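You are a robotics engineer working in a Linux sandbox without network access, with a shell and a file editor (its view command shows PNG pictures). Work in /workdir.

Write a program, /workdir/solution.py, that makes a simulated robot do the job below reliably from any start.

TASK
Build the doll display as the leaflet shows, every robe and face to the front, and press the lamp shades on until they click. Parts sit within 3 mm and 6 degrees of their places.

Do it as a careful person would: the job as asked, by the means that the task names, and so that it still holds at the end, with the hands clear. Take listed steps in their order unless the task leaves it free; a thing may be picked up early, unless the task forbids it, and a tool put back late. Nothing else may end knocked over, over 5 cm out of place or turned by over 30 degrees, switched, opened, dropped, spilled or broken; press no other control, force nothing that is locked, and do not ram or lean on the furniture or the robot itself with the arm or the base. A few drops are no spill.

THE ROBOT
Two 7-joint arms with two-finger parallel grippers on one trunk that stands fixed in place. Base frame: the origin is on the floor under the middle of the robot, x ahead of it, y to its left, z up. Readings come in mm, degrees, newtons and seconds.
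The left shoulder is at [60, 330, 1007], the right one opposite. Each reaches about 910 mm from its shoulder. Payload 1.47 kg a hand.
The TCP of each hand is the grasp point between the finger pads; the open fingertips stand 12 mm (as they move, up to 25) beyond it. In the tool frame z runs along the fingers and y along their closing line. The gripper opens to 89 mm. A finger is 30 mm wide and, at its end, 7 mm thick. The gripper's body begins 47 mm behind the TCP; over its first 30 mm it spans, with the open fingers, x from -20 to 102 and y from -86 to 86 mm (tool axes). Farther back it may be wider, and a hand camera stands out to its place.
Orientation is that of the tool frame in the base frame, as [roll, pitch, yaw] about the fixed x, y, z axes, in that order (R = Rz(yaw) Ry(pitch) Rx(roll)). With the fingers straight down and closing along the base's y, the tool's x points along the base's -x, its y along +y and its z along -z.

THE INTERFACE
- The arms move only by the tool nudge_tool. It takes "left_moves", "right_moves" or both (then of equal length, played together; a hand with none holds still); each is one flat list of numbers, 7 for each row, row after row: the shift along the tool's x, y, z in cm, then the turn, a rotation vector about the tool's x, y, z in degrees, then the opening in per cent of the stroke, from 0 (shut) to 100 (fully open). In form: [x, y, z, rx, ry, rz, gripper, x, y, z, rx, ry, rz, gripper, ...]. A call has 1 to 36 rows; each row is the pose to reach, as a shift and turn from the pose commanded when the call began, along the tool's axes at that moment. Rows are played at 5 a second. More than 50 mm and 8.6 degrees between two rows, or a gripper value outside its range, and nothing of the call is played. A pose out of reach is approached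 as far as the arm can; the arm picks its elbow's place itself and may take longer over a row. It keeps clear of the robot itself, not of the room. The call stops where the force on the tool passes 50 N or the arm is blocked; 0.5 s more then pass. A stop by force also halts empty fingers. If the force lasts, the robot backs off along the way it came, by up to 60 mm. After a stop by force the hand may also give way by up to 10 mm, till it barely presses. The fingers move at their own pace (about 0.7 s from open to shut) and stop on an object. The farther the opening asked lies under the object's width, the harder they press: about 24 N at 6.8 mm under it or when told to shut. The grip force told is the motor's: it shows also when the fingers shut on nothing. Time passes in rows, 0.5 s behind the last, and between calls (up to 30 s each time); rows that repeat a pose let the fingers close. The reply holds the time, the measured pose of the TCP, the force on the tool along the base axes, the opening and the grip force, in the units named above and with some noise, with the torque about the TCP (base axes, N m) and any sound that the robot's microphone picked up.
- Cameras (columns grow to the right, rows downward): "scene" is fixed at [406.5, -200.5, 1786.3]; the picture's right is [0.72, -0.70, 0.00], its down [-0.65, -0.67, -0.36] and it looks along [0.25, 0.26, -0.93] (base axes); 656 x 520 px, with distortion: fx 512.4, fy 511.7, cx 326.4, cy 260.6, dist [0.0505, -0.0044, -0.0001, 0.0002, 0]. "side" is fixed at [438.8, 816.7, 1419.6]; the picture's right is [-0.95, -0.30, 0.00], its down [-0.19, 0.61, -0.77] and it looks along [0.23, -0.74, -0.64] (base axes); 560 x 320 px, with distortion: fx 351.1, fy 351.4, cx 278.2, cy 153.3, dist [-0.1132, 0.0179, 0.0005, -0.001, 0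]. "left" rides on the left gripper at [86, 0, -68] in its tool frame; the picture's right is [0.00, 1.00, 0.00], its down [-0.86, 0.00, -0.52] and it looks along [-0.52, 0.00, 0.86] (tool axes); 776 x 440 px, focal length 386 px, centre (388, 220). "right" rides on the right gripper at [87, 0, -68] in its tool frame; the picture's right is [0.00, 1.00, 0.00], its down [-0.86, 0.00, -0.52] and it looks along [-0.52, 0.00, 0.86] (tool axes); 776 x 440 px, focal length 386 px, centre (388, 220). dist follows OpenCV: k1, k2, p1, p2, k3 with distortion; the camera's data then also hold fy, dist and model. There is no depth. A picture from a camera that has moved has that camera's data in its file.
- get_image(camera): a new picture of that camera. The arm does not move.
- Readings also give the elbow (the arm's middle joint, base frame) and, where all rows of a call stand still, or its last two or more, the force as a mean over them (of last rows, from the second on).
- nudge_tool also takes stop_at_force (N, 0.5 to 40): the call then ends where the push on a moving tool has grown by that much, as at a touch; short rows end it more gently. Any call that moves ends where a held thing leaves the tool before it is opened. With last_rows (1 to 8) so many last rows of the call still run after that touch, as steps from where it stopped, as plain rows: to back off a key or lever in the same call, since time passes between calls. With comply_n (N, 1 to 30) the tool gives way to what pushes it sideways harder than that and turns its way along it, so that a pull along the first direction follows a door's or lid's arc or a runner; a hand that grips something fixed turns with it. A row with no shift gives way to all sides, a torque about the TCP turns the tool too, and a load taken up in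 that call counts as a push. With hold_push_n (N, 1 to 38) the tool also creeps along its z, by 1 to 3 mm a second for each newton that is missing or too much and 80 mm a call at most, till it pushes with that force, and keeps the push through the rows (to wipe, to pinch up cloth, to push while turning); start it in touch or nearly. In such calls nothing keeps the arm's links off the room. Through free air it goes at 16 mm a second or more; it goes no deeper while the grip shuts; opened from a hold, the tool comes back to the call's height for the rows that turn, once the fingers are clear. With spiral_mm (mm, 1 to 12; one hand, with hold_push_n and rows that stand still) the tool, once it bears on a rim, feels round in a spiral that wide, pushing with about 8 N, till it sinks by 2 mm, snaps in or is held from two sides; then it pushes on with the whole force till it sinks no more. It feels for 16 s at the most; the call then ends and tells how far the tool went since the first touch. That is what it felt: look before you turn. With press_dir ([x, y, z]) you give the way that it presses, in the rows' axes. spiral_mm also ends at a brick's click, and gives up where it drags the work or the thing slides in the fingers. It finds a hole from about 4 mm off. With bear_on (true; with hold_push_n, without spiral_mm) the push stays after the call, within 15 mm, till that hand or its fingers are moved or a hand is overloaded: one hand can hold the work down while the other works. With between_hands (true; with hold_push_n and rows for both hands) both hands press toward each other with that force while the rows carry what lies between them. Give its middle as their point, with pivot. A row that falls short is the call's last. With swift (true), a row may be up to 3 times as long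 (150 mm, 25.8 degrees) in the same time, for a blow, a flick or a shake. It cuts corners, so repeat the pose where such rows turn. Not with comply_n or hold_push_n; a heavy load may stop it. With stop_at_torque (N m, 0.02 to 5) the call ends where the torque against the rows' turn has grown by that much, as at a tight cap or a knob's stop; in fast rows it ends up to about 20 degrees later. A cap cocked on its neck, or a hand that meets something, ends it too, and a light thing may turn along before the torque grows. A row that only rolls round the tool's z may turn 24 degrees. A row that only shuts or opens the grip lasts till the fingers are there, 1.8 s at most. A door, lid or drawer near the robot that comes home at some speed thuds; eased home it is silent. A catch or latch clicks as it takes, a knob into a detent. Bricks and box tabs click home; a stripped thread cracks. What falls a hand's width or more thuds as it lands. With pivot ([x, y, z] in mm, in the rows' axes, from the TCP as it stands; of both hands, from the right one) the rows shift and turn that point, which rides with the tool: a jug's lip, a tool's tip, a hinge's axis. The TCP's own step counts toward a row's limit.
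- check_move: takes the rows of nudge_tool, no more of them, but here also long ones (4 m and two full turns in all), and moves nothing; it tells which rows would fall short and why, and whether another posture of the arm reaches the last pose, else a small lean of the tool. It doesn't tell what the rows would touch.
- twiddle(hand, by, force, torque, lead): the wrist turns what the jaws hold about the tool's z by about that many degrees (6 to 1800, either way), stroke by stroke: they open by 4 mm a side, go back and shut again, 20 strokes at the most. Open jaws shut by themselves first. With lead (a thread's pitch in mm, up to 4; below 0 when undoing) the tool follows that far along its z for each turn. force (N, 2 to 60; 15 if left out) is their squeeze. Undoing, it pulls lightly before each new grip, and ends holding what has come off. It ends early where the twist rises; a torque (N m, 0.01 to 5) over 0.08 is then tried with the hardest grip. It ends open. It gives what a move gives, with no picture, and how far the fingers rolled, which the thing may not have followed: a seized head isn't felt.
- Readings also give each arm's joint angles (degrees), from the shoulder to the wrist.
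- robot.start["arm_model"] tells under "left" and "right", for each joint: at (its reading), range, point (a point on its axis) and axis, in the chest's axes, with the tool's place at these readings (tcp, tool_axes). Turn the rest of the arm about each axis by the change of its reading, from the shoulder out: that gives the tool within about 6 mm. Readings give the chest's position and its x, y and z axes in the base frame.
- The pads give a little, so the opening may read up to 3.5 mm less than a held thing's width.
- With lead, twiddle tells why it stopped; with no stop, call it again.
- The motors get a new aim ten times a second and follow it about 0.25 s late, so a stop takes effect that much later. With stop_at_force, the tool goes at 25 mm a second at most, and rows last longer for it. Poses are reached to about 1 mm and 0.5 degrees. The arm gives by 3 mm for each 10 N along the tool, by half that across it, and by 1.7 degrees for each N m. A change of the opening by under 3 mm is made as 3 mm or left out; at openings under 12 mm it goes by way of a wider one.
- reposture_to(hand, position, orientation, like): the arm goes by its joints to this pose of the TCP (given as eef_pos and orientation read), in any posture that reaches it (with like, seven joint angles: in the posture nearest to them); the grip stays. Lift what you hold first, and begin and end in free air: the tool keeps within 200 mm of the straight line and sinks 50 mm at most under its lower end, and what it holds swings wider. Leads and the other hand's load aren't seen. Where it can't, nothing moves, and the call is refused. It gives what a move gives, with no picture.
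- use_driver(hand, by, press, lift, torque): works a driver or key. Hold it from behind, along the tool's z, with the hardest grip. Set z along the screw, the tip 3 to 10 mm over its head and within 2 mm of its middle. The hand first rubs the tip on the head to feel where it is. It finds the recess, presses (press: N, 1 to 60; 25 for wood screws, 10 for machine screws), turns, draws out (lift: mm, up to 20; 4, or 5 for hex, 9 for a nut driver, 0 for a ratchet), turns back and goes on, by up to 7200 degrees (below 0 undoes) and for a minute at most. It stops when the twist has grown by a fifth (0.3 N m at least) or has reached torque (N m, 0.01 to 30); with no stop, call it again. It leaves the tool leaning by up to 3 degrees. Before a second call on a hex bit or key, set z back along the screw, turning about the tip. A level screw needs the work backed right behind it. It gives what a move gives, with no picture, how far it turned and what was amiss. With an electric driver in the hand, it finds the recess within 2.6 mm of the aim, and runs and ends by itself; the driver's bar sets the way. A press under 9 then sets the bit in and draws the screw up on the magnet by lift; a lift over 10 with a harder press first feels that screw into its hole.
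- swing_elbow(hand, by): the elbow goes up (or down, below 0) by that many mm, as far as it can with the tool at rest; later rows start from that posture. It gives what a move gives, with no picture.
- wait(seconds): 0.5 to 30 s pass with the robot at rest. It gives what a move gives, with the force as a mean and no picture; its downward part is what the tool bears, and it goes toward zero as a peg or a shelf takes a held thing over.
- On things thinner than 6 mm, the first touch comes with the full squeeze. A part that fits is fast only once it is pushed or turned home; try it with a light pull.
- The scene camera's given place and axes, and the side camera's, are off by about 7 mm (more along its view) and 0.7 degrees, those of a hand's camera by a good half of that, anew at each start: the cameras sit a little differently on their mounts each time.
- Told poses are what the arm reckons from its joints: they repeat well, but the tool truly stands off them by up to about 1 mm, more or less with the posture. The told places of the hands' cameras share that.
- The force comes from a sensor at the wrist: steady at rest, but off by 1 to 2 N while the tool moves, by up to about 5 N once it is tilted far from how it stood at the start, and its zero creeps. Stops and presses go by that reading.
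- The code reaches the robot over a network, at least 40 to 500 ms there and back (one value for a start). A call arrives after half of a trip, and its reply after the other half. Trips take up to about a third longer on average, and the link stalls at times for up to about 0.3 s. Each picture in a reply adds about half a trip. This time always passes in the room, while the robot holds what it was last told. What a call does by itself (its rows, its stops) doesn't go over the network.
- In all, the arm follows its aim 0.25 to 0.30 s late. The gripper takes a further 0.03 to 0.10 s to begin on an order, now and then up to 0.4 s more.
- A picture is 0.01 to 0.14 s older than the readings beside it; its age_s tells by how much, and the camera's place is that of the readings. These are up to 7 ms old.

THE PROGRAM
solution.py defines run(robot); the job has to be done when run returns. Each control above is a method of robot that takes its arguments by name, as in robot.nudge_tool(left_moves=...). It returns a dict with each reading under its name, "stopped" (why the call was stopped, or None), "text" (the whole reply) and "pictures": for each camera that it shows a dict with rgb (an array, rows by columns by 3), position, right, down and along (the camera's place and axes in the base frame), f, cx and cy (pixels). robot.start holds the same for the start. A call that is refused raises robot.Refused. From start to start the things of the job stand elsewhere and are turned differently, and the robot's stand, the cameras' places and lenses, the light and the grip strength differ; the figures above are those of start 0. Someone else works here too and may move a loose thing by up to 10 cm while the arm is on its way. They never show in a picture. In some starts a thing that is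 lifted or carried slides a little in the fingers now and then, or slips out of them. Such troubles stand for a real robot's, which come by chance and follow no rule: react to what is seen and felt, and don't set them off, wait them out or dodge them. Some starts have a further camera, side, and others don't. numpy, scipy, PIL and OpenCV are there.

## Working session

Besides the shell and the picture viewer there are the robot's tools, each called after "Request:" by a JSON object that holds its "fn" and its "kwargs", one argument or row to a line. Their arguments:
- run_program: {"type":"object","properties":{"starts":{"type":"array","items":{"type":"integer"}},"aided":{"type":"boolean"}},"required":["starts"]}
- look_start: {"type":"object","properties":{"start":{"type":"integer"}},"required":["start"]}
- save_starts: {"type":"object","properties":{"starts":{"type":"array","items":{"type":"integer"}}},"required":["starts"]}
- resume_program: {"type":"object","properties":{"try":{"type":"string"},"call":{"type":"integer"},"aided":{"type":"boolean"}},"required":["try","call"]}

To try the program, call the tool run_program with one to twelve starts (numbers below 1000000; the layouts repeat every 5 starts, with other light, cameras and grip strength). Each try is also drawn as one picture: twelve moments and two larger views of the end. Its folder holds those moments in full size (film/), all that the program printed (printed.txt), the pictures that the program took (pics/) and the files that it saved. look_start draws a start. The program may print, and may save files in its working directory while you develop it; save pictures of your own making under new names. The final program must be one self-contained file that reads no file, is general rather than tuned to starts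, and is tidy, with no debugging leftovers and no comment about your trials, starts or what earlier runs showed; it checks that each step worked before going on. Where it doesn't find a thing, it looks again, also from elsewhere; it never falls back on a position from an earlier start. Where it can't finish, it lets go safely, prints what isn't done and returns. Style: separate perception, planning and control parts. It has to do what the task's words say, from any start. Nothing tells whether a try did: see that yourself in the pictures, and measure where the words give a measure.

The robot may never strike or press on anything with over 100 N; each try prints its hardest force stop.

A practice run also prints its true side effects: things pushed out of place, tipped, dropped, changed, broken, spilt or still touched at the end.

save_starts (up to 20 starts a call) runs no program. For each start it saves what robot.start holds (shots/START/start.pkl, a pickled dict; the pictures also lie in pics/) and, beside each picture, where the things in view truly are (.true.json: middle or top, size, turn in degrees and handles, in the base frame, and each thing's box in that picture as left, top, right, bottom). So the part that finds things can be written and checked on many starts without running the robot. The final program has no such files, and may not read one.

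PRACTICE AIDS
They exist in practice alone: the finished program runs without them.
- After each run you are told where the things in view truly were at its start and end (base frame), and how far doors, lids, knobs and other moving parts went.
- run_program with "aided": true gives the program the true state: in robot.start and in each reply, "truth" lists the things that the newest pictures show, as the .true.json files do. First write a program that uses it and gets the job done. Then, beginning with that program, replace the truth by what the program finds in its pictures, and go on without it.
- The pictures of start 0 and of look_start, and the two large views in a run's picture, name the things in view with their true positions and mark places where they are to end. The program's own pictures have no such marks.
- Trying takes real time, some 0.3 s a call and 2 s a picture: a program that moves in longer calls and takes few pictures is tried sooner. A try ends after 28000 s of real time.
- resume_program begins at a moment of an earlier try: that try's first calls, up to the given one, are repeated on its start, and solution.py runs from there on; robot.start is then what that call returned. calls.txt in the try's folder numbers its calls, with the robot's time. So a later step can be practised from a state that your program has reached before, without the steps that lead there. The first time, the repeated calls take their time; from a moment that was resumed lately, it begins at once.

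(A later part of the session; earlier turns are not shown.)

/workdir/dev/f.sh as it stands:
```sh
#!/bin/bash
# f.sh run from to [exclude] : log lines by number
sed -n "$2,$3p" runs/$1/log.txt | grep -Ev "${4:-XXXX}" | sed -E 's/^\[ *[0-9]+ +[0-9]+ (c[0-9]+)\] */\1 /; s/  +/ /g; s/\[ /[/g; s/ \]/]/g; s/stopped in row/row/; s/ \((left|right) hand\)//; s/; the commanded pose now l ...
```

Request:
{"fn": "run_program", "kwargs": {
  "starts": [43,44,45,46,47,48,49,50,51,52],
  "aided": true
}}

```text
start 43: the program ran to its end; ended at 1007 s after 642 calls; force stops 0; side effects: none; picture: runs/036_start43/film.png
truly, at the start (base frame, mm): black dais middle [726.0, 59.0, 755.0], turned -92.0 degrees; red step middle [590.0, 74.0, 765.0], turned -90.0 degrees; gold screen leaf middle [755.0, 364.0, 823.0], turned -13.0 degrees; gold screen leaf middle [745.0, 320.0, 823.0], turned -13.0 degrees; gold screen leaf middle [734.0, 269.0, 823.0], turned -13.0 degrees; blue doll body middle [837.0, -155.0, 763.0], turned -102.0 degrees; tall-hatted doll head middle [699.0, -238.0, 779.0], turned -97.0 degrees; purple doll body middle [595.0, -248.0, 763.0], turned -92.0 degrees; crowned doll head middle [699.0, -182.0, 773.0], turned -79.0 degrees; pink doll body middle [833.0, -251.0, 760.0], turned -71.0 degrees; bare doll head middle [751.0, -266.0, 771.0], turned -106.0 degrees; yellow doll body middle [564.0, -107.0, 760.0], turned -111.0 degrees; bare doll head middle [751.0, -154.0, 771.0], turned -70.0 degrees; green doll body middle [602.0, -359.0, 760.0], turned -91.0 degrees; bare doll head middle [751.0, -210.0, 771.0], turned -88.0 degrees; black lamp stem middle [548.0, 341.0, 785.0], turned -83.0 degrees
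truly, at the end (base frame, mm): black dais middle [726.0, 59.0, 755.0], turned -92.0 degrees; red step middle [752.0, 57.0, 785.0], turned -92.0 degrees; gold screen leaf middle [797.0, 146.0, 823.0], turned -92.0 degrees; gold screen leaf middle [794.0, 56.0, 823.0], turned -92.0 degrees; gold screen leaf middle [790.0, -34.0, 823.0], turned -92.0 degrees; blue doll body middle [754.0, 99.0, 823.0], turned -92.0 degrees; tall-hatted doll head middle [754.0, 99.0, 863.0], turned -93.0 degrees; purple doll body middle [750.0, 16.0, 823.0], turned -91.0 degrees; crowned doll head middle [751.0, 16.0, 856.0], turned -92.0 degrees; pink doll body middle [682.0, 121.0, 780.0], turned -93.0 degrees; bare doll head middle [677.0, 1.0, 807.0], turned -92.0 degrees; yellow doll body middle [680.0, 61.0, 780.0], turned -92.0 degrees; bare doll head middle [682.0, 121.0, 807.0], turned -90.0 degrees; green doll body middle [677.0, 1.0, 780.0], turned -92.0 degrees; bare doll head middle [680.0, 61.0, 807.0], turned -92.0 degrees; black lamp stem middle [756.0, 168.0, 823.0], turned -70.0 degrees

start 44: the program ran to its end; ended at 1105 s after 730 calls; force stops 0; side effects: none; picture: runs/036_start44/film.png
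truly, at the start (base frame, mm): black dais middle [732.0, 63.0, 755.0], turned -85.0 degrees; red step middle [565.0, 52.0, 765.0], turned -95.0 degrees; gold screen leaf middle [723.0, 369.0, 823.0], turned 1.0 degrees; gold screen leaf middle [724.0, 324.0, 823.0], turned 1.0 degrees; gold screen leaf middle [726.0, 271.0, 823.0], turned 1.0 degrees; blue doll body middle [831.0, -150.0, 763.0], turned -84.0 degrees; tall-hatted doll head middle [694.0, -220.0, 779.0], turned -96.0 degrees; purple doll body middle [601.0, -228.0, 763.0], turned -98.0 degrees; crowned doll head middle [694.0, -164.0, 773.0], turned -78.0 degrees; pink doll body middle [817.0, -225.0, 760.0], turned -68.0 degrees; bare doll head middle [747.0, -248.0, 771.0], turned -105.0 degrees; yellow doll body middle [606.0, -137.0, 760.0], turned -102.0 degrees; bare doll head middle [746.0, -136.0, 771.0], turned -69.0 degrees; green doll body middle [634.0, -334.0, 760.0], turned -74.0 degrees; bare doll head middle [746.0, -192.0, 771.0], turned -87.0 degrees; black lamp stem middle [608.0, 360.0, 785.0], turned -98.0 degrees
truly, at the end (base frame, mm): black dais middle [732.0, 63.0, 755.0], turned -85.0 degrees; red step middle [759.0, 66.0, 785.0], turned 95.0 degrees; gold screen leaf middle [792.0, 159.0, 823.0], turned -85.0 degrees; gold screen leaf middle [800.0, 69.0, 823.0], turned 95.0 degrees; gold screen leaf middle [808.0, -21.0, 823.0], turned 95.0 degrees; blue doll body middle [755.0, 107.0, 823.0], turned -85.0 degrees; tall-hatted doll head middle [755.0, 107.0, 863.0], turned -87.0 degrees; purple doll body middle [763.0, 24.0, 823.0], turned -84.0 degrees; crowned doll head middle [762.0, 24.0, 856.0], turned -85.0 degrees; pink doll body middle [682.0, 119.0,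 780.0], turned -84.0 degrees; bare doll head middle [692.0, -1.0, 807.0], turned -84.0 degrees; yellow doll body middle [687.0, 59.0, 780.0], turned -85.0 degrees; bare doll head middle [681.0, 119.0, 807.0], turned -86.0 degrees; green doll body middle [692.0, -1.0, 780.0], turned -84.0 degrees; bare doll head middle [687.0, 59.0, 807.0], turned -85.0 degrees; black lamp stem middle [749.0, 176.0, 823.0], turned -76.0 degrees
right bare head: the hand was stopped on its way

start 45: the program ran to its end; ended at 931 s after 613 calls; force stops 0; side effects: none; picture: runs/036_start45/film.png
truly, at the start (base frame, mm): black dais middle [715.0, 64.0, 755.0], turned -92.0 degrees; red step middle [560.0, 69.0, 765.0], turned -80.0 degrees; gold screen leaf middle [724.0, 365.0, 823.0], turned -2.0 degrees; gold screen leaf middle [723.0, 320.0, 823.0], turned -2.0 degrees; gold screen leaf middle [722.0, 267.0, 823.0], turned -2.0 degrees; blue doll body middle [823.0, -136.0, 763.0], turned -93.0 degrees; tall-hatted doll head middle [694.0, -215.0, 779.0], turned -94.0 degrees; purple doll body middle [571.0, -243.0, 763.0], turned -109.0 degrees; crowned doll head middle [690.0, -159.0, 773.0], turned -76.0 degrees; pink doll body middle [827.0, -226.0, 760.0], turned -59.0 degrees; bare doll head middle [747.0, -240.0, 771.0], turned -103.0 degrees; yellow doll body middle [557.0, -154.0, 760.0], turned -117.0 degrees; bare doll head middle [741.0, -128.0, 771.0], turned -67.0 degrees; green doll body middle [551.0, -315.0, 760.0], turned -94.0 degrees; bare doll head middle [744.0, -184.0, 771.0], turned -85.0 degrees; black lamp stem middle [594.0, 355.0, 785.0], turned -90.0 degrees
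truly, at the end (base frame, mm): black dais middle [715.0, 64.0, 755.0], turned -92.0 degrees; red step middle [741.0, 63.0, 785.0], turned -92.0 degrees; gold screen leaf middle [787.0, 151.0, 823.0], turned -93.0 degrees; gold screen leaf middle [783.0, 61.0, 823.0], turned -92.0 degrees; gold screen leaf middle [779.0, -29.0, 823.0], turned 88.0 degrees; blue doll body middle [744.0, 105.0, 823.0], turned -92.0 degrees; tall-hatted doll head middle [744.0, 105.0, 863.0], turned -95.0 degrees; purple doll body middle [740.0, 21.0, 823.0], turned -92.0 degrees; crowned doll head middle [740.0, 21.0, 856.0], turned -92.0 degrees; pink doll body middle [672.0, 126.0, 780.0], turned -92.0 degrees; bare doll head middle [667.0, 6.0, 807.0], turned -93.0 degrees; yellow doll body middle [669.0, 66.0, 780.0], turned -92.0 degrees; bare doll head middle [672.0, 126.0, 807.0], turned -91.0 degrees; green doll body middle [667.0, 6.0, 780.0], turned -92.0 degrees; bare doll head middle [669.0, 66.0, 807.0], turned -92.0 degrees; black lamp stem middle [746.0, 173.0, 823.0], turned -74.0 degrees

start 46: the program ran to its end; ended at 1028 s after 726 calls; force stops 0; side effects: none; picture: runs/036_start46/film.png
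truly, at the start (base frame, mm): black dais middle [729.0, 48.0, 755.0], turned -88.0 degrees; red step middle [563.0, 41.0, 765.0], turned -97.0 degrees; gold screen leaf middle [702.0, 354.0, 823.0], turned 4.0 degrees; gold screen leaf middle [705.0, 309.0, 823.0], turned 4.0 degrees; gold screen leaf middle [709.0, 256.0, 823.0], turned 4.0 degrees; blue doll body middle [822.0, -155.0, 763.0], turned -72.0 degrees; tall-hatted doll head middle [694.0, -243.0, 779.0], turned -94.0 degrees; purple doll body middle [614.0, -245.0, 763.0], turned -119.0 degrees; crowned doll head middle [691.0, -187.0, 773.0], turned -76.0 degrees; pink doll body middle [814.0, -265.0, 760.0], turned -77.0 degrees; bare doll head middle [748.0, -268.0, 771.0], turned -103.0 degrees; yellow doll body middle [558.0, -162.0, 760.0], turned -117.0 degrees; bare doll head middle [741.0, -156.0, 771.0], turned -67.0 degrees; green doll body middle [624.0, -327.0, 760.0], turned -97.0 degrees; bare doll head middle [745.0, -212.0, 771.0], turned -85.0 degrees; black lamp stem middle [568.0, 281.0, 785.0], turned -109.0 degrees
truly, at the end (base frame, mm): black dais middle [729.0, 48.0, 755.0], turned -88.0 degrees; red step middle [755.0, 50.0, 785.0], turned 92.0 degrees; gold screen leaf middle [793.0, 141.0, 823.0], turned 92.0 degrees; gold screen leaf middle [797.0, 51.0, 823.0], turned 92.0 degrees; gold screen leaf middle [800.0, -39.0, 823.0], turned 92.0 degrees; blue doll body middle [754.0, 92.0, 823.0], turned -87.0 degrees; tall-hatted doll head middle [754.0, 92.0, 863.0], turned -89.0 degrees; purple doll body middle [757.0, 8.0, 823.0], turned -86.0 degrees; crowned doll head middle [757.0, 7.0, 856.0], turned -87.0 degrees; pink doll body middle [681.0, 106.0, 780.0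], turned -87.0 degrees; bare doll head middle [686.0, -13.0, 807.0], turned -88.0 degrees; yellow doll body middle [683.0, 46.0, 780.0], turned -87.0 degrees; bare doll head middle [681.0, 106.0, 807.0], turned -83.0 degrees; green doll body middle [686.0, -14.0, 780.0], turned -87.0 degrees; bare doll head middle [683.0, 46.0, 807.0], turned -87.0 degrees; black lamp stem middle [760.0, -60.0, 823.0], turned -78.0 degrees
left shade: the left shade isn't where it was

start 47: the program ran to its end; ended at 957 s after 663 calls; force stops 0; side effects: none; picture: runs/036_start47/film.png
truly, at the start (base frame, mm): black dais middle [735.0, 65.0, 755.0], turned -91.0 degrees; red step middle [598.0, 92.0, 765.0], turned -91.0 degrees; gold screen leaf middle [724.0, 360.0, 823.0], turned -1.0 degrees; gold screen leaf middle [723.0, 315.0, 823.0], turned -1.0 degrees; gold screen leaf middle [723.0, 262.0, 823.0], turned -1.0 degrees; blue doll body middle [816.0, -135.0, 763.0], turned -77.0 degrees; tall-hatted doll head middle [697.0, -220.0, 779.0], turned -95.0 degrees; purple doll body middle [555.0, -256.0, 763.0], turned -88.0 degrees; crowned doll head middle [695.0, -164.0, 773.0], turned -77.0 degrees; pink doll body middle [812.0, -273.0, 760.0], turned -70.0 degrees; bare doll head middle [750.0, -247.0, 771.0], turned -104.0 degrees; yellow doll body middle [560.0, -112.0, 760.0], turned -123.0 degrees; bare doll head middle [747.0, -135.0, 771.0], turned -68.0 degrees; green doll body middle [634.0, -318.0, 760.0], turned -95.0 degrees; bare doll head middle [748.0, -191.0, 771.0], turned -86.0 degrees; black lamp stem middle [538.0, 328.0, 785.0], turned -81.0 degrees
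truly, at the end (base frame, mm): black dais middle [735.0, 65.0, 755.0], turned -91.0 degrees; red step middle [761.0, 65.0, 785.0], turned -91.0 degrees; gold screen leaf middle [804.0, 154.0, 823.0], turned -91.0 degrees; gold screen leaf middle [803.0, 63.0, 823.0], turned -91.0 degrees; gold screen leaf middle [801.0, -26.0, 823.0], turned 89.0 degrees; blue doll body middle [762.0, 107.0, 823.0], turned -92.0 degrees; tall-hatted doll head middle [762.0, 107.0, 863.0], turned -93.0 degrees; purple doll body middle [760.0, 23.0, 823.0], turned -90.0 degrees; crowned doll head middle [760.0, 23.0, 856.0], turned -91.0 degrees; pink doll body middle [690.0, 126.0, 780.0], turned -90.0 degrees; bare doll head middle [687.0, 6.0, 807.0], turned -91.0 degrees; yellow doll body middle [689.0, 66.0, 780.0], turned -90.0 degrees; bare doll head middle [690.0, 126.0, 807.0], turned -92.0 degrees; green doll body middle [687.0, 6.0, 780.0], turned -91.0 degrees; bare doll head middle [689.0, 66.0, 807.0], turned -92.0 degrees; black lamp stem middle [758.0, -45.0, 823.0], turned -57.0 degrees

start 48: the program ran to its end; ended at 969 s after 597 calls; force stops 0; side effects: none; picture: runs/036_start48/film.png
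truly, at the start (base frame, mm): black dais middle [726.0, 59.0, 755.0], turned -92.0 degrees; red step middle [590.0, 74.0, 765.0], turned -90.0 degrees; gold screen leaf middle [755.0, 364.0, 823.0], turned -13.0 degrees; gold screen leaf middle [745.0, 320.0, 823.0], turned -13.0 degrees; gold screen leaf middle [734.0, 269.0, 823.0], turned -13.0 degrees; blue doll body middle [837.0, -155.0, 763.0], turned -102.0 degrees; tall-hatted doll head middle [699.0, -238.0, 779.0], turned -97.0 degrees; purple doll body middle [595.0, -248.0, 763.0], turned -92.0 degrees; crowned doll head middle [699.0, -182.0, 773.0], turned -79.0 degrees; pink doll body middle [833.0, -251.0, 760.0], turned -71.0 degrees; bare doll head middle [751.0, -266.0, 771.0], turned -106.0 degrees; yellow doll body middle [564.0, -107.0, 760.0], turned -111.0 degrees; bare doll head middle [751.0, -154.0, 771.0], turned -70.0 degrees; green doll body middle [602.0, -359.0, 760.0], turned -91.0 degrees; bare doll head middle [751.0, -210.0, 771.0], turned -88.0 degrees; black lamp stem middle [548.0, 341.0, 785.0], turned -83.0 degrees
truly, at the end (base frame, mm): black dais middle [726.0, 59.0, 755.0], turned -92.0 degrees; red step middle [752.0, 57.0, 785.0], turned -92.0 degrees; gold screen leaf middle [797.0, 146.0, 823.0], turned -92.0 degrees; gold screen leaf middle [794.0, 56.0, 823.0], turned -92.0 degrees; gold screen leaf middle [790.0, -34.0, 823.0], turned -93.0 degrees; blue doll body middle [754.0, 100.0, 823.0], turned -92.0 degrees; tall-hatted doll head middle [754.0, 99.0, 863.0], turned -94.0 degrees; purple doll body middle [751.0, 15.0, 823.0], turned -93.0 degrees; crowned doll head middle [751.0, 15.0, 856.0], turned -93.0 degrees; pink doll body middle [682.0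, 121.0, 780.0], turned -92.0 degrees; bare doll head middle [678.0, 1.0, 807.0], turned -93.0 degrees; yellow doll body middle [680.0, 61.0, 780.0], turned -92.0 degrees; bare doll head middle [683.0, 121.0, 807.0], turned -93.0 degrees; green doll body middle [677.0, 1.0, 780.0], turned -92.0 degrees; bare doll head middle [680.0, 60.0, 807.0], turned -92.0 degrees; black lamp stem middle [748.0, -52.0, 823.0], turned -55.0 degrees

start 49: the program ran to its end; ended at 979 s after 609 calls; force stops 0; side effects: none; picture: runs/036_start49/film.png
truly, at the start (base frame, mm): black dais middle [732.0, 63.0, 755.0], turned -85.0 degrees; red step middle [565.0, 52.0, 765.0], turned -95.0 degrees; gold screen leaf middle [723.0, 369.0, 823.0], turned 1.0 degrees; gold screen leaf middle [724.0, 324.0, 823.0], turned 1.0 degrees; gold screen leaf middle [726.0, 271.0, 823.0], turned 1.0 degrees; blue doll body middle [831.0, -150.0, 763.0], turned -84.0 degrees; tall-hatted doll head middle [694.0, -220.0, 779.0], turned -96.0 degrees; purple doll body middle [601.0, -228.0, 763.0], turned -98.0 degrees; crowned doll head middle [694.0, -164.0, 773.0], turned -78.0 degrees; pink doll body middle [817.0, -225.0, 760.0], turned -68.0 degrees; bare doll head middle [747.0, -248.0, 771.0], turned -105.0 degrees; yellow doll body middle [606.0, -137.0, 760.0], turned -102.0 degrees; bare doll head middle [746.0, -136.0, 771.0], turned -69.0 degrees; green doll body middle [634.0, -334.0, 760.0], turned -74.0 degrees; bare doll head middle [746.0, -192.0, 771.0], turned -87.0 degrees; black lamp stem middle [608.0, 360.0, 785.0], turned -98.0 degrees
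truly, at the end (base frame, mm): black dais middle [732.0, 63.0, 755.0], turned -85.0 degrees; red step middle [759.0, 66.0, 785.0], turned 95.0 degrees; gold screen leaf middle [792.0, 159.0, 823.0], turned -85.0 degrees; gold screen leaf middle [800.0, 69.0, 823.0], turned 95.0 degrees; gold screen leaf middle [808.0, -21.0, 823.0], turned 95.0 degrees; blue doll body middle [755.0, 108.0, 823.0], turned -85.0 degrees; tall-hatted doll head middle [755.0, 108.0, 863.0], turned -86.0 degrees; purple doll body middle [763.0, 24.0, 823.0], turned -84.0 degrees; crowned doll head middle [763.0, 24.0, 856.0], turned -85.0 degrees; pink doll body middle [681.0, 119.0, 780.0], turned -85.0 degrees; bare doll head middle [692.0, 0.0, 807.0], turned -85.0 degrees; yellow doll body middle [687.0, 59.0, 780.0], turned -85.0 degrees; bare doll head middle [681.0, 120.0, 807.0], turned -83.0 degrees; green doll body middle [692.0, 0.0, 780.0], turned -84.0 degrees; bare doll head middle [687.0, 59.0, 807.0], turned -84.0 degrees; black lamp stem middle [769.0, -44.0, 823.0], turned -75.0 degrees

start 50: the program ran to its end; ended at 1007 s after 656 calls; force stops 0; side effects: none; picture: runs/036_start50/film.png
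truly, at the start (base frame, mm): black dais middle [715.0, 64.0, 755.0], turned -92.0 degrees; red step middle [560.0, 69.0, 765.0], turned -80.0 degrees; gold screen leaf middle [724.0, 365.0, 823.0], turned -2.0 degrees; gold screen leaf middle [723.0, 320.0, 823.0], turned -2.0 degrees; gold screen leaf middle [722.0, 267.0, 823.0], turned -2.0 degrees; blue doll body middle [823.0, -136.0, 763.0], turned -93.0 degrees; tall-hatted doll head middle [694.0, -215.0, 779.0], turned -94.0 degrees; purple doll body middle [571.0, -243.0, 763.0], turned -109.0 degrees; crowned doll head middle [690.0, -159.0, 773.0], turned -76.0 degrees; pink doll body middle [827.0, -226.0, 760.0], turned -59.0 degrees; bare doll head middle [747.0, -240.0, 771.0], turned -103.0 degrees; yellow doll body middle [557.0, -154.0, 760.0], turned -117.0 degrees; bare doll head middle [741.0, -128.0, 771.0], turned -67.0 degrees; green doll body middle [551.0, -315.0, 760.0], turned -94.0 degrees; bare doll head middle [744.0, -184.0, 771.0], turned -85.0 degrees; black lamp stem middle [594.0, 355.0, 785.0], turned -90.0 degrees
truly, at the end (base frame, mm): black dais middle [715.0, 64.0, 755.0], turned -92.0 degrees; red step middle [741.0, 62.0, 785.0], turned -92.0 degrees; gold screen leaf middle [787.0, 151.0, 823.0], turned -92.0 degrees; gold screen leaf middle [783.0, 61.0, 823.0], turned -92.0 degrees; gold screen leaf middle [779.0, -29.0, 823.0], turned 88.0 degrees; blue doll body middle [743.0, 105.0, 823.0], turned -92.0 degrees; tall-hatted doll head middle [743.0, 105.0, 863.0], turned -92.0 degrees; purple doll body middle [740.0, 21.0, 823.0], turned -92.0 degrees; crowned doll head middle [740.0, 21.0, 856.0], turned -93.0 degrees; pink doll body middle [671.0, 126.0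, 780.0], turned -92.0 degrees; bare doll head middle [667.0, 7.0, 807.0], turned -92.0 degrees; yellow doll body middle [669.0, 66.0, 780.0], turned -92.0 degrees; bare doll head middle [671.0, 126.0, 807.0], turned -91.0 degrees; green doll body middle [667.0, 6.0, 780.0], turned -91.0 degrees; bare doll head middle [670.0, 66.0, 807.0], turned -92.0 degrees; black lamp stem middle [737.0, -47.0, 823.0], turned -57.0 degrees

start 51: the program ran to its end; ended at 1052 s after 654 calls; force stops 0; side effects: none; picture: runs/036_start51/film.png
truly, at the start (base frame, mm): black dais middle [729.0, 48.0, 755.0], turned -88.0 degrees; red step middle [563.0, 41.0, 765.0], turned -97.0 degrees; gold screen leaf middle [702.0, 354.0, 823.0], turned 4.0 degrees; gold screen leaf middle [705.0, 309.0, 823.0], turned 4.0 degrees; gold screen leaf middle [709.0, 256.0, 823.0], turned 4.0 degrees; blue doll body middle [822.0, -155.0, 763.0], turned -72.0 degrees; tall-hatted doll head middle [694.0, -243.0, 779.0], turned -94.0 degrees; purple doll body middle [614.0, -245.0, 763.0], turned -119.0 degrees; crowned doll head middle [691.0, -187.0, 773.0], turned -76.0 degrees; pink doll body middle [814.0, -265.0, 760.0], turned -77.0 degrees; bare doll head middle [748.0, -268.0, 771.0], turned -103.0 degrees; yellow doll body middle [558.0, -162.0, 760.0], turned -117.0 degrees; bare doll head middle [741.0, -156.0, 771.0], turned -67.0 degrees; green doll body middle [624.0, -327.0, 760.0], turned -97.0 degrees; bare doll head middle [745.0, -212.0, 771.0], turned -85.0 degrees; black lamp stem middle [568.0, 281.0, 785.0], turned -109.0 degrees
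truly, at the end (base frame, mm): black dais middle [729.0, 48.0, 755.0], turned -88.0 degrees; red step middle [755.0, 50.0, 785.0], turned 93.0 degrees; gold screen leaf middle [793.0, 141.0, 823.0], turned 92.0 degrees; gold screen leaf middle [797.0, 51.0, 823.0], turned 92.0 degrees; gold screen leaf middle [800.0, -39.0, 823.0], turned 92.0 degrees; blue doll body middle [753.0, 92.0, 823.0], turned -87.0 degrees; tall-hatted doll head middle [753.0, 92.0, 863.0], turned -88.0 degrees; purple doll body middle [757.0, 8.0, 823.0], turned -87.0 degrees; crowned doll head middle [757.0, 8.0, 856.0], turned -88.0 degrees; pink doll body middle [680.0, 106.0, 780.0], turned -86.0 degrees; bare doll head middle [748.0, -268.0, 771.0], turned -103.0 degrees; yellow doll body middle [633.0, -92.0, 761.0], turned -78.0 degrees; bare doll head middle [742.0, -156.0, 771.0], turned -67.0 degrees; green doll body middle [624.0, -327.0, 760.0], turned -97.0 degrees; bare doll head middle [745.0, -212.0, 771.0], turned -85.0 degrees; black lamp stem middle [760.0, -60.0, 823.0], turned -74.0 degrees
pink body: the hand was stopped on its way
yellow body: the hand was stopped on its way
yellow body: no grip suits it
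yellow body: no grip suits it
yellow body: no grip suits it
ENOUGH

start 52: the program ran to its end; ended at 941 s after 589 calls; force stops 0; side effects: none; picture: runs/036_start52/film.png
truly, at the start (base frame, mm): black dais middle [735.0, 65.0, 755.0], turned -91.0 degrees; red step middle [598.0, 91.0, 765.0], turned -91.0 degrees; gold screen leaf middle [724.0, 360.0, 823.0], turned -1.0 degrees; gold screen leaf middle [724.0, 315.0, 823.0], turned -1.0 degrees; gold screen leaf middle [723.0, 262.0, 823.0], turned -1.0 degrees; blue doll body middle [816.0, -135.0, 763.0], turned -77.0 degrees; tall-hatted doll head middle [697.0, -221.0, 779.0], turned -95.0 degrees; purple doll body middle [555.0, -256.0, 763.0], turned -88.0 degrees; crowned doll head middle [695.0, -165.0, 773.0], turned -77.0 degrees; pink doll body middle [812.0, -274.0, 760.0], turned -70.0 degrees; bare doll head middle [749.0, -247.0, 771.0], turned -104.0 degrees; yellow doll body middle [560.0, -112.0, 760.0], turned -123.0 degrees; bare doll head middle [746.0, -135.0, 771.0], turned -68.0 degrees; green doll body middle [634.0, -318.0, 760.0], turned -95.0 degrees; bare doll head middle [748.0, -191.0, 771.0], turned -86.0 degrees; black lamp stem middle [538.0, 327.0, 785.0], turned -81.0 degrees
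truly, at the end (base frame, mm): black dais middle [735.0, 65.0, 755.0], turned -91.0 degrees; red step middle [761.0, 64.0, 785.0], turned -91.0 degrees; gold screen leaf middle [805.0, 153.0, 823.0], turned -92.0 degrees; gold screen leaf middle [803.0, 63.0, 823.0], turned -91.0 degrees; gold screen leaf middle [800.0, -27.0, 823.0], turned 89.0 degrees; blue doll body middle [762.0, 106.0, 823.0], turned -91.0 degrees; tall-hatted doll head middle [762.0, 107.0, 863.0], turned -93.0 degrees; purple doll body middle [760.0, 22.0, 823.0], turned -91.0 degrees; crowned doll head middle [760.0, 23.0, 856.0], turned -92.0 degrees; pink doll body middle [690.0, 125.0, 780.0], turned -91.0 degrees; bare doll head middle [688.0, 6.0, 807.0], turned -91.0 degrees; yellow doll body middle [689.0, 66.0, 780.0], turned -90.0 degrees; bare doll head middle [690.0, 125.0, 807.0], turned -91.0 degrees; green doll body middle [688.0, 6.0, 780.0], turned -91.0 degrees; bare doll head middle [689.0, 66.0, 807.0], turned -91.0 degrees; black lamp stem middle [759.0, -45.0, 823.0], turned -46.0 degrees
```

```bash
cd /workdir; n=$(grep -n "== pink body 1" runs/036_start51/log.txt | cut -d: -f1); W=230 dev/f.sh 036_start51 $n 999 " look |OK 0.[89].*\], [0-9]|fit (dais|rack|head block|stem block|.* bare head|.* tree|green body) " | head -70
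```

```text
c379 ===== pink body 1
c379 plan pink body right (3,40) (-7,40) dais [681.5 106.5 760.] 2.5 grip [-3.8 0.6 29.3] [180. -40. -9.]
c385 fit pink body [89] OK 0.96/188 d [-0.2 -0.3 0.1] [0. -0. -0.1] at [814.3 -263.8 740.1] [0. -0. 12.4] TRUE d[-0.3 -1.2] foot 740 yaw 13 tilt 0
c388 fit pink body [90] OK 0.95/263 d [0. 0.1 0.6] [0. -0. -0.] at [814.4 -263.8 740.6] [0. -0. 12.3] TRUE d[-0.4 -1.2] foot 740 yaw 13 tilt 0
c390 fingers 0 w42.9 [810.8 -263.6 769.4] F [-1.2 1.3 1.]
c391 lifted [-0.9 1.4 -1.1]
c392 fit pink body held [91] OK 0.88/229 d [0.4 0.2 0.3] [-0.4 -0.2 -0.3] at [814.1 -263.3 759.1] [-0.3 -0.1 12.1] TRUE d[-0. -0.8] foot 758 yaw 13 tilt 0
c394 nudge r 23 {} [752.9 -213. 836.7] F [-1.2 1.1 -1.2] w0.0 row 5: the held thing left the tool
c394 PRINT pink body: the hand was stopped on its way
c395 fingers 88.8 w88.7 [450.5 400.2 1080.5] F [0.1 -0.3 0.2]
c396 nudge l 2 {saf8} [450.5 400.2 1080.5] F [0.1 -0.3 0.1] w88.7 
c397 fingers 8.0 w8.1 [753.1 -212.9 836.9] F [-0.9 1.3 -0.9]
c398 nudge r 8 {saf8} [752.8 -213.1 869.9] F [-1.1 1.3 -1.] w8.1 
c450 find pink body True [806.5 -259.1 740.] [0. 0. 42.7]
c450 fit yellow body [103, 100, 101, 102] OK 0.98/281 d [0. -0.1 0.1] [0. 0. 0.1] at [558.6 -161.9 740.1] [0. 0. -27.1] TRUE d[-0.6 -0.1] foot 740 yaw -27 tilt 0
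c450 ===== pink body 2
c450 plan pink body right (43,30) (2,30) dais [680.5 106.7 760.] 2.5 grip [-0.4 0. 29.7] [180. -30. 0.]
c454 fit pink body [104] OK 0.97/176 d [-0.7 -0.3 1.1] [-0. 0. -0.3] at [805.8 -259.5 741.1] [-0. 0. 42.4] TRUE d[0.2 -0.5] foot 740 yaw 42 tilt 0
c457 fit pink body [105] OK 0.95/220 d [0.1 0.1 0.5] [-0. -0. 0.] at [805.9 -259.4 740.5] [-0. -0. 42.4] TRUE d[0.1 -0.6] foot 740 yaw 42 tilt 0
c459 fingers 0 w43.5 [805.7 -259.6 769.6] F [-1.2 1.4 -0.5]
c460 lifted [-1.3 1.5 -0.9]
c461 fit pink body held [106] OK 0.87/195 d [0.3 0.1 0.6] [-0.1 -0.3 0.] at [806.1 -259.4 759.5] [-0.1 -0.2 42.5] TRUE d[-0. -0.6] foot 759 yaw 42 tilt 0
c464 fit pink body held [107] OK 0.95/210 d [-2.2 -0. 2.8] [0.4 5.8 1.4] at [636.7 105.3 781.6] [0.7 5.8 4.3] TRUE d[1.3 -1.2] foot 779 yaw 6 tilt 6
c468 fit pink body held [108] OK 0.95/211 d [0.6 -0. 2.2] [0.1 0.1 0.] at [680.9 106.9 778.1] [-0.1 0.1 2.2] TRUE d[0. -1.] foot 777 yaw 4 tilt 1
c468 insert pink body goal [679.5 107.1 789.3]
c470 nudge r 24 {saf6} [679.7 106.8 788.1] F [-0.8 1.5 -0.1] w43.2 row 19: FORCE
c470 inserted, tool-goal [0.2 -0.3 -1.2] F [-0.8 1.5 -0.1]
c471 fingers 53 w53.1 [679.7 106.8 788.2] F [-0.8 1. -0.7]
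c473 fit pink body [109] OK 0.86/163 d [-0.1 -0.4 0.] [0.2 0.3 0.1] at [679.7 106.5 758.9] [0.2 0.2 2.4] TRUE d[0.2 -0.4] foot 760 yaw 4 tilt 0
c473 PLACED pink body seated True turn -0.1
c473 ===== yellow body 1
c473 plan yellow body right (27,45) (57,45) dais [682.3 46.5 760.] 2.5 grip [-3.2 -4.5 28.9] [180. -45. 54.]
c479 fit yellow body [110] OK 0.97/196 d [-0.3 0.4 0.] [0. 0. -0.1] at [558.3 -161.5 740.] [0. 0. -27.2] TRUE d[-0.3 -0.5] foot 740 yaw -27 tilt 0
c482 fit yellow body [111] OK 0.90/262 d [-0.2 -0. -0.] [0. -0. 0.1] at [558.2 -161.6 740.] [0. -0. -27.1] TRUE d[-0.2 -0.4] foot 740 yaw -27 tilt 0
c484 fingers 0 w41.5 [552.8 -164.1 768.8] F [-1.3 1.9 -0.9]
c485 lifted [-1.6 2. -0.9]
c486 fit yellow body held [112] OK 0.91/236 d [-0.5 0.1 0.1] [0.5 -0. -0.1] at [558. -161.7 759.] [0.5 -0. -27.2] TRUE d[0.1 -1.2] foot 759 yaw -27 tilt 1
c489 REFUSED reposture_to it found no way there; nothing moved
c490 REFUSED reposture_to it found no way there; nothing moved
c491 REFUSED reposture_to it found no way there; nothing moved
c492 REFUSED reposture_to it found no way there; nothing moved
c493 REFUSED reposture_to it found no way there; nothing moved
c494 REFUSED reposture_to it found no way there; nothing moved
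c496 nudge r 12 {} [604.3 -80.3 925.4] F [-1. 2.1 -0.5] w0.0 heard: thud | row 6: the held thing left the tool
c496 PRINT yellow body: the hand was stopped on its way
c497 fingers 88.8 w88.7 [450.1 399.9 1080.2] F [-0.2 -0.6 0.2]
c498 nudge l 2 {saf8} [450.1 399.9 1080.2] F [-0.4 -0.6 0.2] w88.7 
c499 fingers 8.0 w8.1 [604.3 -80.3 925.4] F [-1.2 2.4 -0.4]
c500 nudge r 2 {saf8} [604.3 -80.3 925.4] F [-0.9 2.4 -0.4] w8.1 
c548 find yellow body True [615. -96. 760.] [-85.6 49.5 -72.4]
c548 ===== yellow body 2
c548 plan yellow body NONE
c548 PRINT yellow body: no grip suits it
c549 fingers 88.8 w88.7 [450.1 400.1 1080.4] F [-0.3 0.1 0.3]
c550 nudge l 2 {saf8} [450.1 400.1 1080.4] F [-0.3 0.1 0.4] w88.7 
c551 fingers 88.8 w88.7 [642.2 -71.5 981.4] F [0.2 0.9 -0.8]
c552 nudge r 2 {saf8} [642.2 -71.5 981.4] F [0.2 1.1 -0.9] w88.7 
c600 find rack True [705.3 311.8 740.] [0. 0. -175.8]
c600 find yellow body True [615.2 -95.1 760.6] [-88.7 52.5 -75.7]
c600 ===== yellow body 3
c600 plan yellow body NONE
c600 PRINT yellow body: no grip suits it
c601 fingers 88.8 w88.7 [450.4 399.6 1079.9] F [-0.3 0. 0.4]
c602 nudge l 2 {saf8} [450.4 399.6 1079.9] F [-0.4 0. 0.6] w88.7 
c603 fingers 88.8 w88.7 [574.1 -84.6 980.7] F [-1.1 2.5 -1.]
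c604 nudge r 2 {saf8} [574. -84.6 980.7] F [-1.1 2.5 -0.9] w88.7 
c654 find yellow body True [615.4 -95.2 759.8] [-84.1 49.8 -71.9]
c654 ===== yellow body 4
c654 plan yellow body NONE
c654 PRINT yellow body: no grip suits it
```

```bash
cd /workdir && n=$(grep -n "== right bare head 1" runs/036_start44/log.txt | cut -d: -f1); W=230 dev/f.sh 036_start44 $n 999 " look |fit (dais|rack|head block|stem block|.* tree|green body) " | head -44
```

```text
c500 ===== right bare head 1
c500 plan right bare head right (-13,45) (5,45) green body [693.1 -1.5 784.] 5.1 grip [-6.5 0. 46.2] [180. -45. 0.]
c503 fit right bare head [121] OK 0.78/83 d [0.4 -0.3 -0.] [0. 0. -0.3] at [746.8 -248.1 748.4] [0. 0. -13.6] TRUE d[0.2 1.1] foot 748 yaw -15 tilt 0
c506 fit right bare head [122] OK 0.86/123 d [-0.3 0.1 0.] [0. -0. -0.1] at [746.5 -247.9 748.4] [0. -0. -13.7] TRUE d[0.5 0.9] foot 748 yaw -15 tilt 0
c508 fingers 0 w25.3 [740.2 -246.1 794.1] F [-0.4 0.9 -1.6]
c509 lifted [0. 1. -1.8]
c510 fit right bare head held [123] OK 0.90/113 d [0.4 0.2 0.5] [0.1 -0.5 -0.1] at [746.5 -248.3 772.3] [0.1 -0.5 -13.8] TRUE d[-0.3 1.3] foot 772 yaw -16 tilt 0
c512 nudge r 14 {} [689.1 -116.2 836.9] F [0.2 0.5 -2.] w0.0 row 8: the held thing left the tool
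c512 PRINT right bare head: the hand was stopped on its way
c513 fingers 88.8 w88.8 [450.7 399.4 1079.7] F [-0.5 -0.2 0.1]
c514 nudge l 2 {saf8} [450.7 399.4 1079.7] F [-0.5 -0.3 0.2] w88.8 
c515 fingers 8.0 w8.1 [689.2 -116.3 836.9] F [0. 0.8 -1.8]
c516 nudge r 8 {saf8} [689.1 -115.8 870.5] F [0. 0.9 -1.2] w8.1 
c568 find right bare head True [592.6 -57.5 742.6] [-64.9 -38.1 -114.1]
c568 ===== right bare head 2
c568 plan right bare head right (-7,-5) (95,65) head block [693.7 -164.7 748.4] -39.9 grip [8.9 -8.9 42.8] [180. -65. 135.]
c574 fit right bare head [136] OK 0.82/89 d [-0.1 -0. 0.5] [0.3 -0.9 0.3] at [592.5 -57.6 743.1] [48.8 -61. 119.3] TRUE d[-0.4 0.7] foot 727 yaw 165 tilt 71
c574 plan right bare head right (-7,-6) (-67,65) head block [694.2 -220.7 748.4] 86.1 grip [11.3 5.7 42.8] [-180. -65. -153.]
c575 fit right bare head [137] OK 0.83/88 d [0.1 0.5 0.1] [-1. -1.1 -1.5] at [592.6 -57.1 743.1] [51. -60.6 115.6] TRUE d[-0.5 0.7] foot 727 yaw 165 tilt 71
c578 fit right bare head [138] OK 0.89/121 d [-0.1 -0.8 0.] [1.9 1.3 1.8] at [592.5 -57.9 743.1] [48.9 -61.1 120.2] TRUE d[-0.5 0.7] foot 727 yaw 165 tilt 71
c580 fingers 0 w23.7 [628.5 -63.2 769.1] F [-0.4 0.2 0.2]
c581 lifted [-0.5 0.2 -0.1]
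c582 fit right bare head held [139] OK 0.86/92 d [-0.1 0.4 0.5] [-0.1 -0.6 0.] at [592.4 -57.4 766.6] [49.8 -61.6 119.] TRUE d[-0.4 0.3] foot 750 yaw 165 tilt 71
c582 plan right bare head right (-6,-7) (-67,65) head block [694.2 -220.7 748.4] 86.1 grip [11.6 5.8 42.7] [179.4 -65.4 -152.4]
c585 fit right bare head held [140] OK 0.96/104 d [0.1 -0.1 -0.] [-0. 0.1 -0.] at [678.6 -184. 776.8] [-0.2 0.2 86.1] TRUE d[-0.5 0.9] foot 776 yaw 87 tilt 1
c585 plan right bare head right (-67,66) (-67,65) head block [694.5 -220.9 748.4] 86.1 grip [11.6 5.9 42.7] [179.5 -65.3 -152.5]
c589 fit right bare head held [141] OK 0.95/104 d [-0. 0. 0.] [0.1 -0. -0.] at [694. -221.1 769.3] [-0.1 0.1 86.2] TRUE d[0.1 1.] foot 768 yaw 87 tilt 1
c589 plan right bare head right (-67,66) (-67,65) head block [694.4 -220.8 748.4] 86.1 grip [11.6 5.9 42.7] [179.7 -65.3 -152.6]
c589 insert right bare head goal [689.3 -208.8 791.1]
c591 nudge r 27 {saf6} [689.9 -209. 791.8] F [-1. 2.3 -2.1] w23.7 row 20: FORCE
c591 inserted, tool-goal [0.6 -0.2 0.7] F [-1. 2.3 -2.1]
c592 fingers 35 w35.2 [689.9 -209. 791.9] F [-0.8 2.3 -2.5]
c594 fit right bare head [142] OK 0.89/99 d [-0. 0.1 -0.] [-0. -0.1 0.1] at [694.8 -220.9 749.] [0.2 -0.1 86.1] TRUE d[0.1 1.] foot 748 yaw 88 tilt 0
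c594 PLACED right bare head seated True turn 81.0
c594 ===== right bare head 3
c594 plan right bare head right (86,45) (5,45) green body [691.6 -0.5 784.] 5.1 grip [-6.5 0. 46.2] [180. -45. 0.]
c600 fit right bare head [143] OK 0.81/89 d [-0.3 0.8 -0.] [-0. 0. 0.3] at [694.5 -220.1 748.4] [-0. 0. 86.4] TRUE d[0.5 0.1] foot 748 yaw 88 tilt 0
c603 fit right bare head [144] OK 0.90/129 d [-0.1 0.1 0.] [-0. -0. 0.1] at [694.4 -220. 748.4] [-0. -0. 86.5] TRUE d[0.6 0.] foot 748 yaw 88 tilt 0
c605 fingers 0 w25.3 [693.9 -226.4 794.6] F [0.1 -0.6 1.4]
c606 lifted [-0.2 -0.6 1.6]
c607 fit right bare head held [145] OK 0.94/118 d [-0.1 0.1 0.3] [0.1 -0.5 0.1] at [694.6 -219.8 771.6] [0.1 -0.5 86.6] TRUE d[0.4 0.] foot 771 yaw 88 tilt 0
c610 fit right bare head held [146] OK 0.95/120 d [0. 0. -0.1] [-0. -0.2 0.1] at [652.1 -4.6 804.8] [0.1 -0.1 5.3] TRUE d[-0.1 0.6] foot 804 yaw 6 tilt 1
c614 fit right bare head held [147] OK 0.97/122 d [0.2 0. 0.2] [0. -0.3 0.1] at [692.2 -0.8 805.6] [0.1 -0.4 5.4] TRUE d[-0.1 -0.1] foot 804 yaw 6 tilt 1
c614 insert right bare head goal [686.5 -2. 830.3]
```

```bash
cd /workdir && wc -l src/*.py dev/*.py dev/*.sh && cat dev/mk.sh
```

```text
    80 src/0_head.py
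   143 src/1_solids.py
   219 src/2_kit.py
   364 src/3_fit.py
   228 src/4_scene.py
   293 src/5_plan.py
   437 src/6_control.py
    25 dev/b7.py
    20 dev/b8.py
    42 dev/ba.py
    50 dev/ba2.py
    49 dev/base.py
    10 dev/crop.py
   125 dev/dbg.py
    49 dev/devlib.py
    34 dev/e1.py
    34 dev/e2.py
    37 dev/e3.py
    44 dev/e4.py
     8 dev/ed.py
    13 dev/h1.py
    16 dev/ins.py
    55 dev/kin.py
    71 dev/kitp.py
     9 dev/lib2.py
    12 dev/lib3.py
     9 dev/mont.py
    77 dev/s0_head.py
   121 dev/s1_solids.py
   280 dev/s3_fit.py
    10 dev/sc.py
    26 dev/show.py
    13 dev/slides.py
     7 dev/t1.py
    13 dev/t10.py
    36 dev/t11.py
    23 dev/t12.py
    21 dev/t13.py
    35 dev/t14.py
    13 dev/t15.py
    18 dev/t16.py
    14 dev/t17.py
    26 dev/t18.py
    20 dev/t2.py
     7 dev/t3.py
    23 dev/t4.py
    19 dev/t5.py
    14 dev/t6.py
    16 dev/t7.py
    37 dev/t8.py
    32 dev/t9.py
    14 dev/t_kin.py
    12 dev/th.py
    23 dev/u1.py
    22 dev/u2.py
    41 dev/x_arm.py
    12 dev/yaw.py
     3 dev/f.sh
     3 dev/lg.sh
     8 dev/mk.sh
     3 dev/sm.sh
  3518 total
#!/bin/bash
# mk.sh [extra python lines] -> dev build ; mk.sh final -> clean build
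cd /workdir; python3 - "$@" <<'P'
import sys,glob
s='\n\n\n'.join(open(f).read().strip('\n') for f in sorted(glob.glob('src/[0-9]*.py')))+'\n'
if sys.argv[1:]!=['final']: s+=open('dev/dbg.py').read()+'\n'.join(sys.argv[1:])+'\n'
compile(s,'solution.py','exec'); open('solution.py','w').write(s); print(len(s.split('\n')),'lines')
P
```

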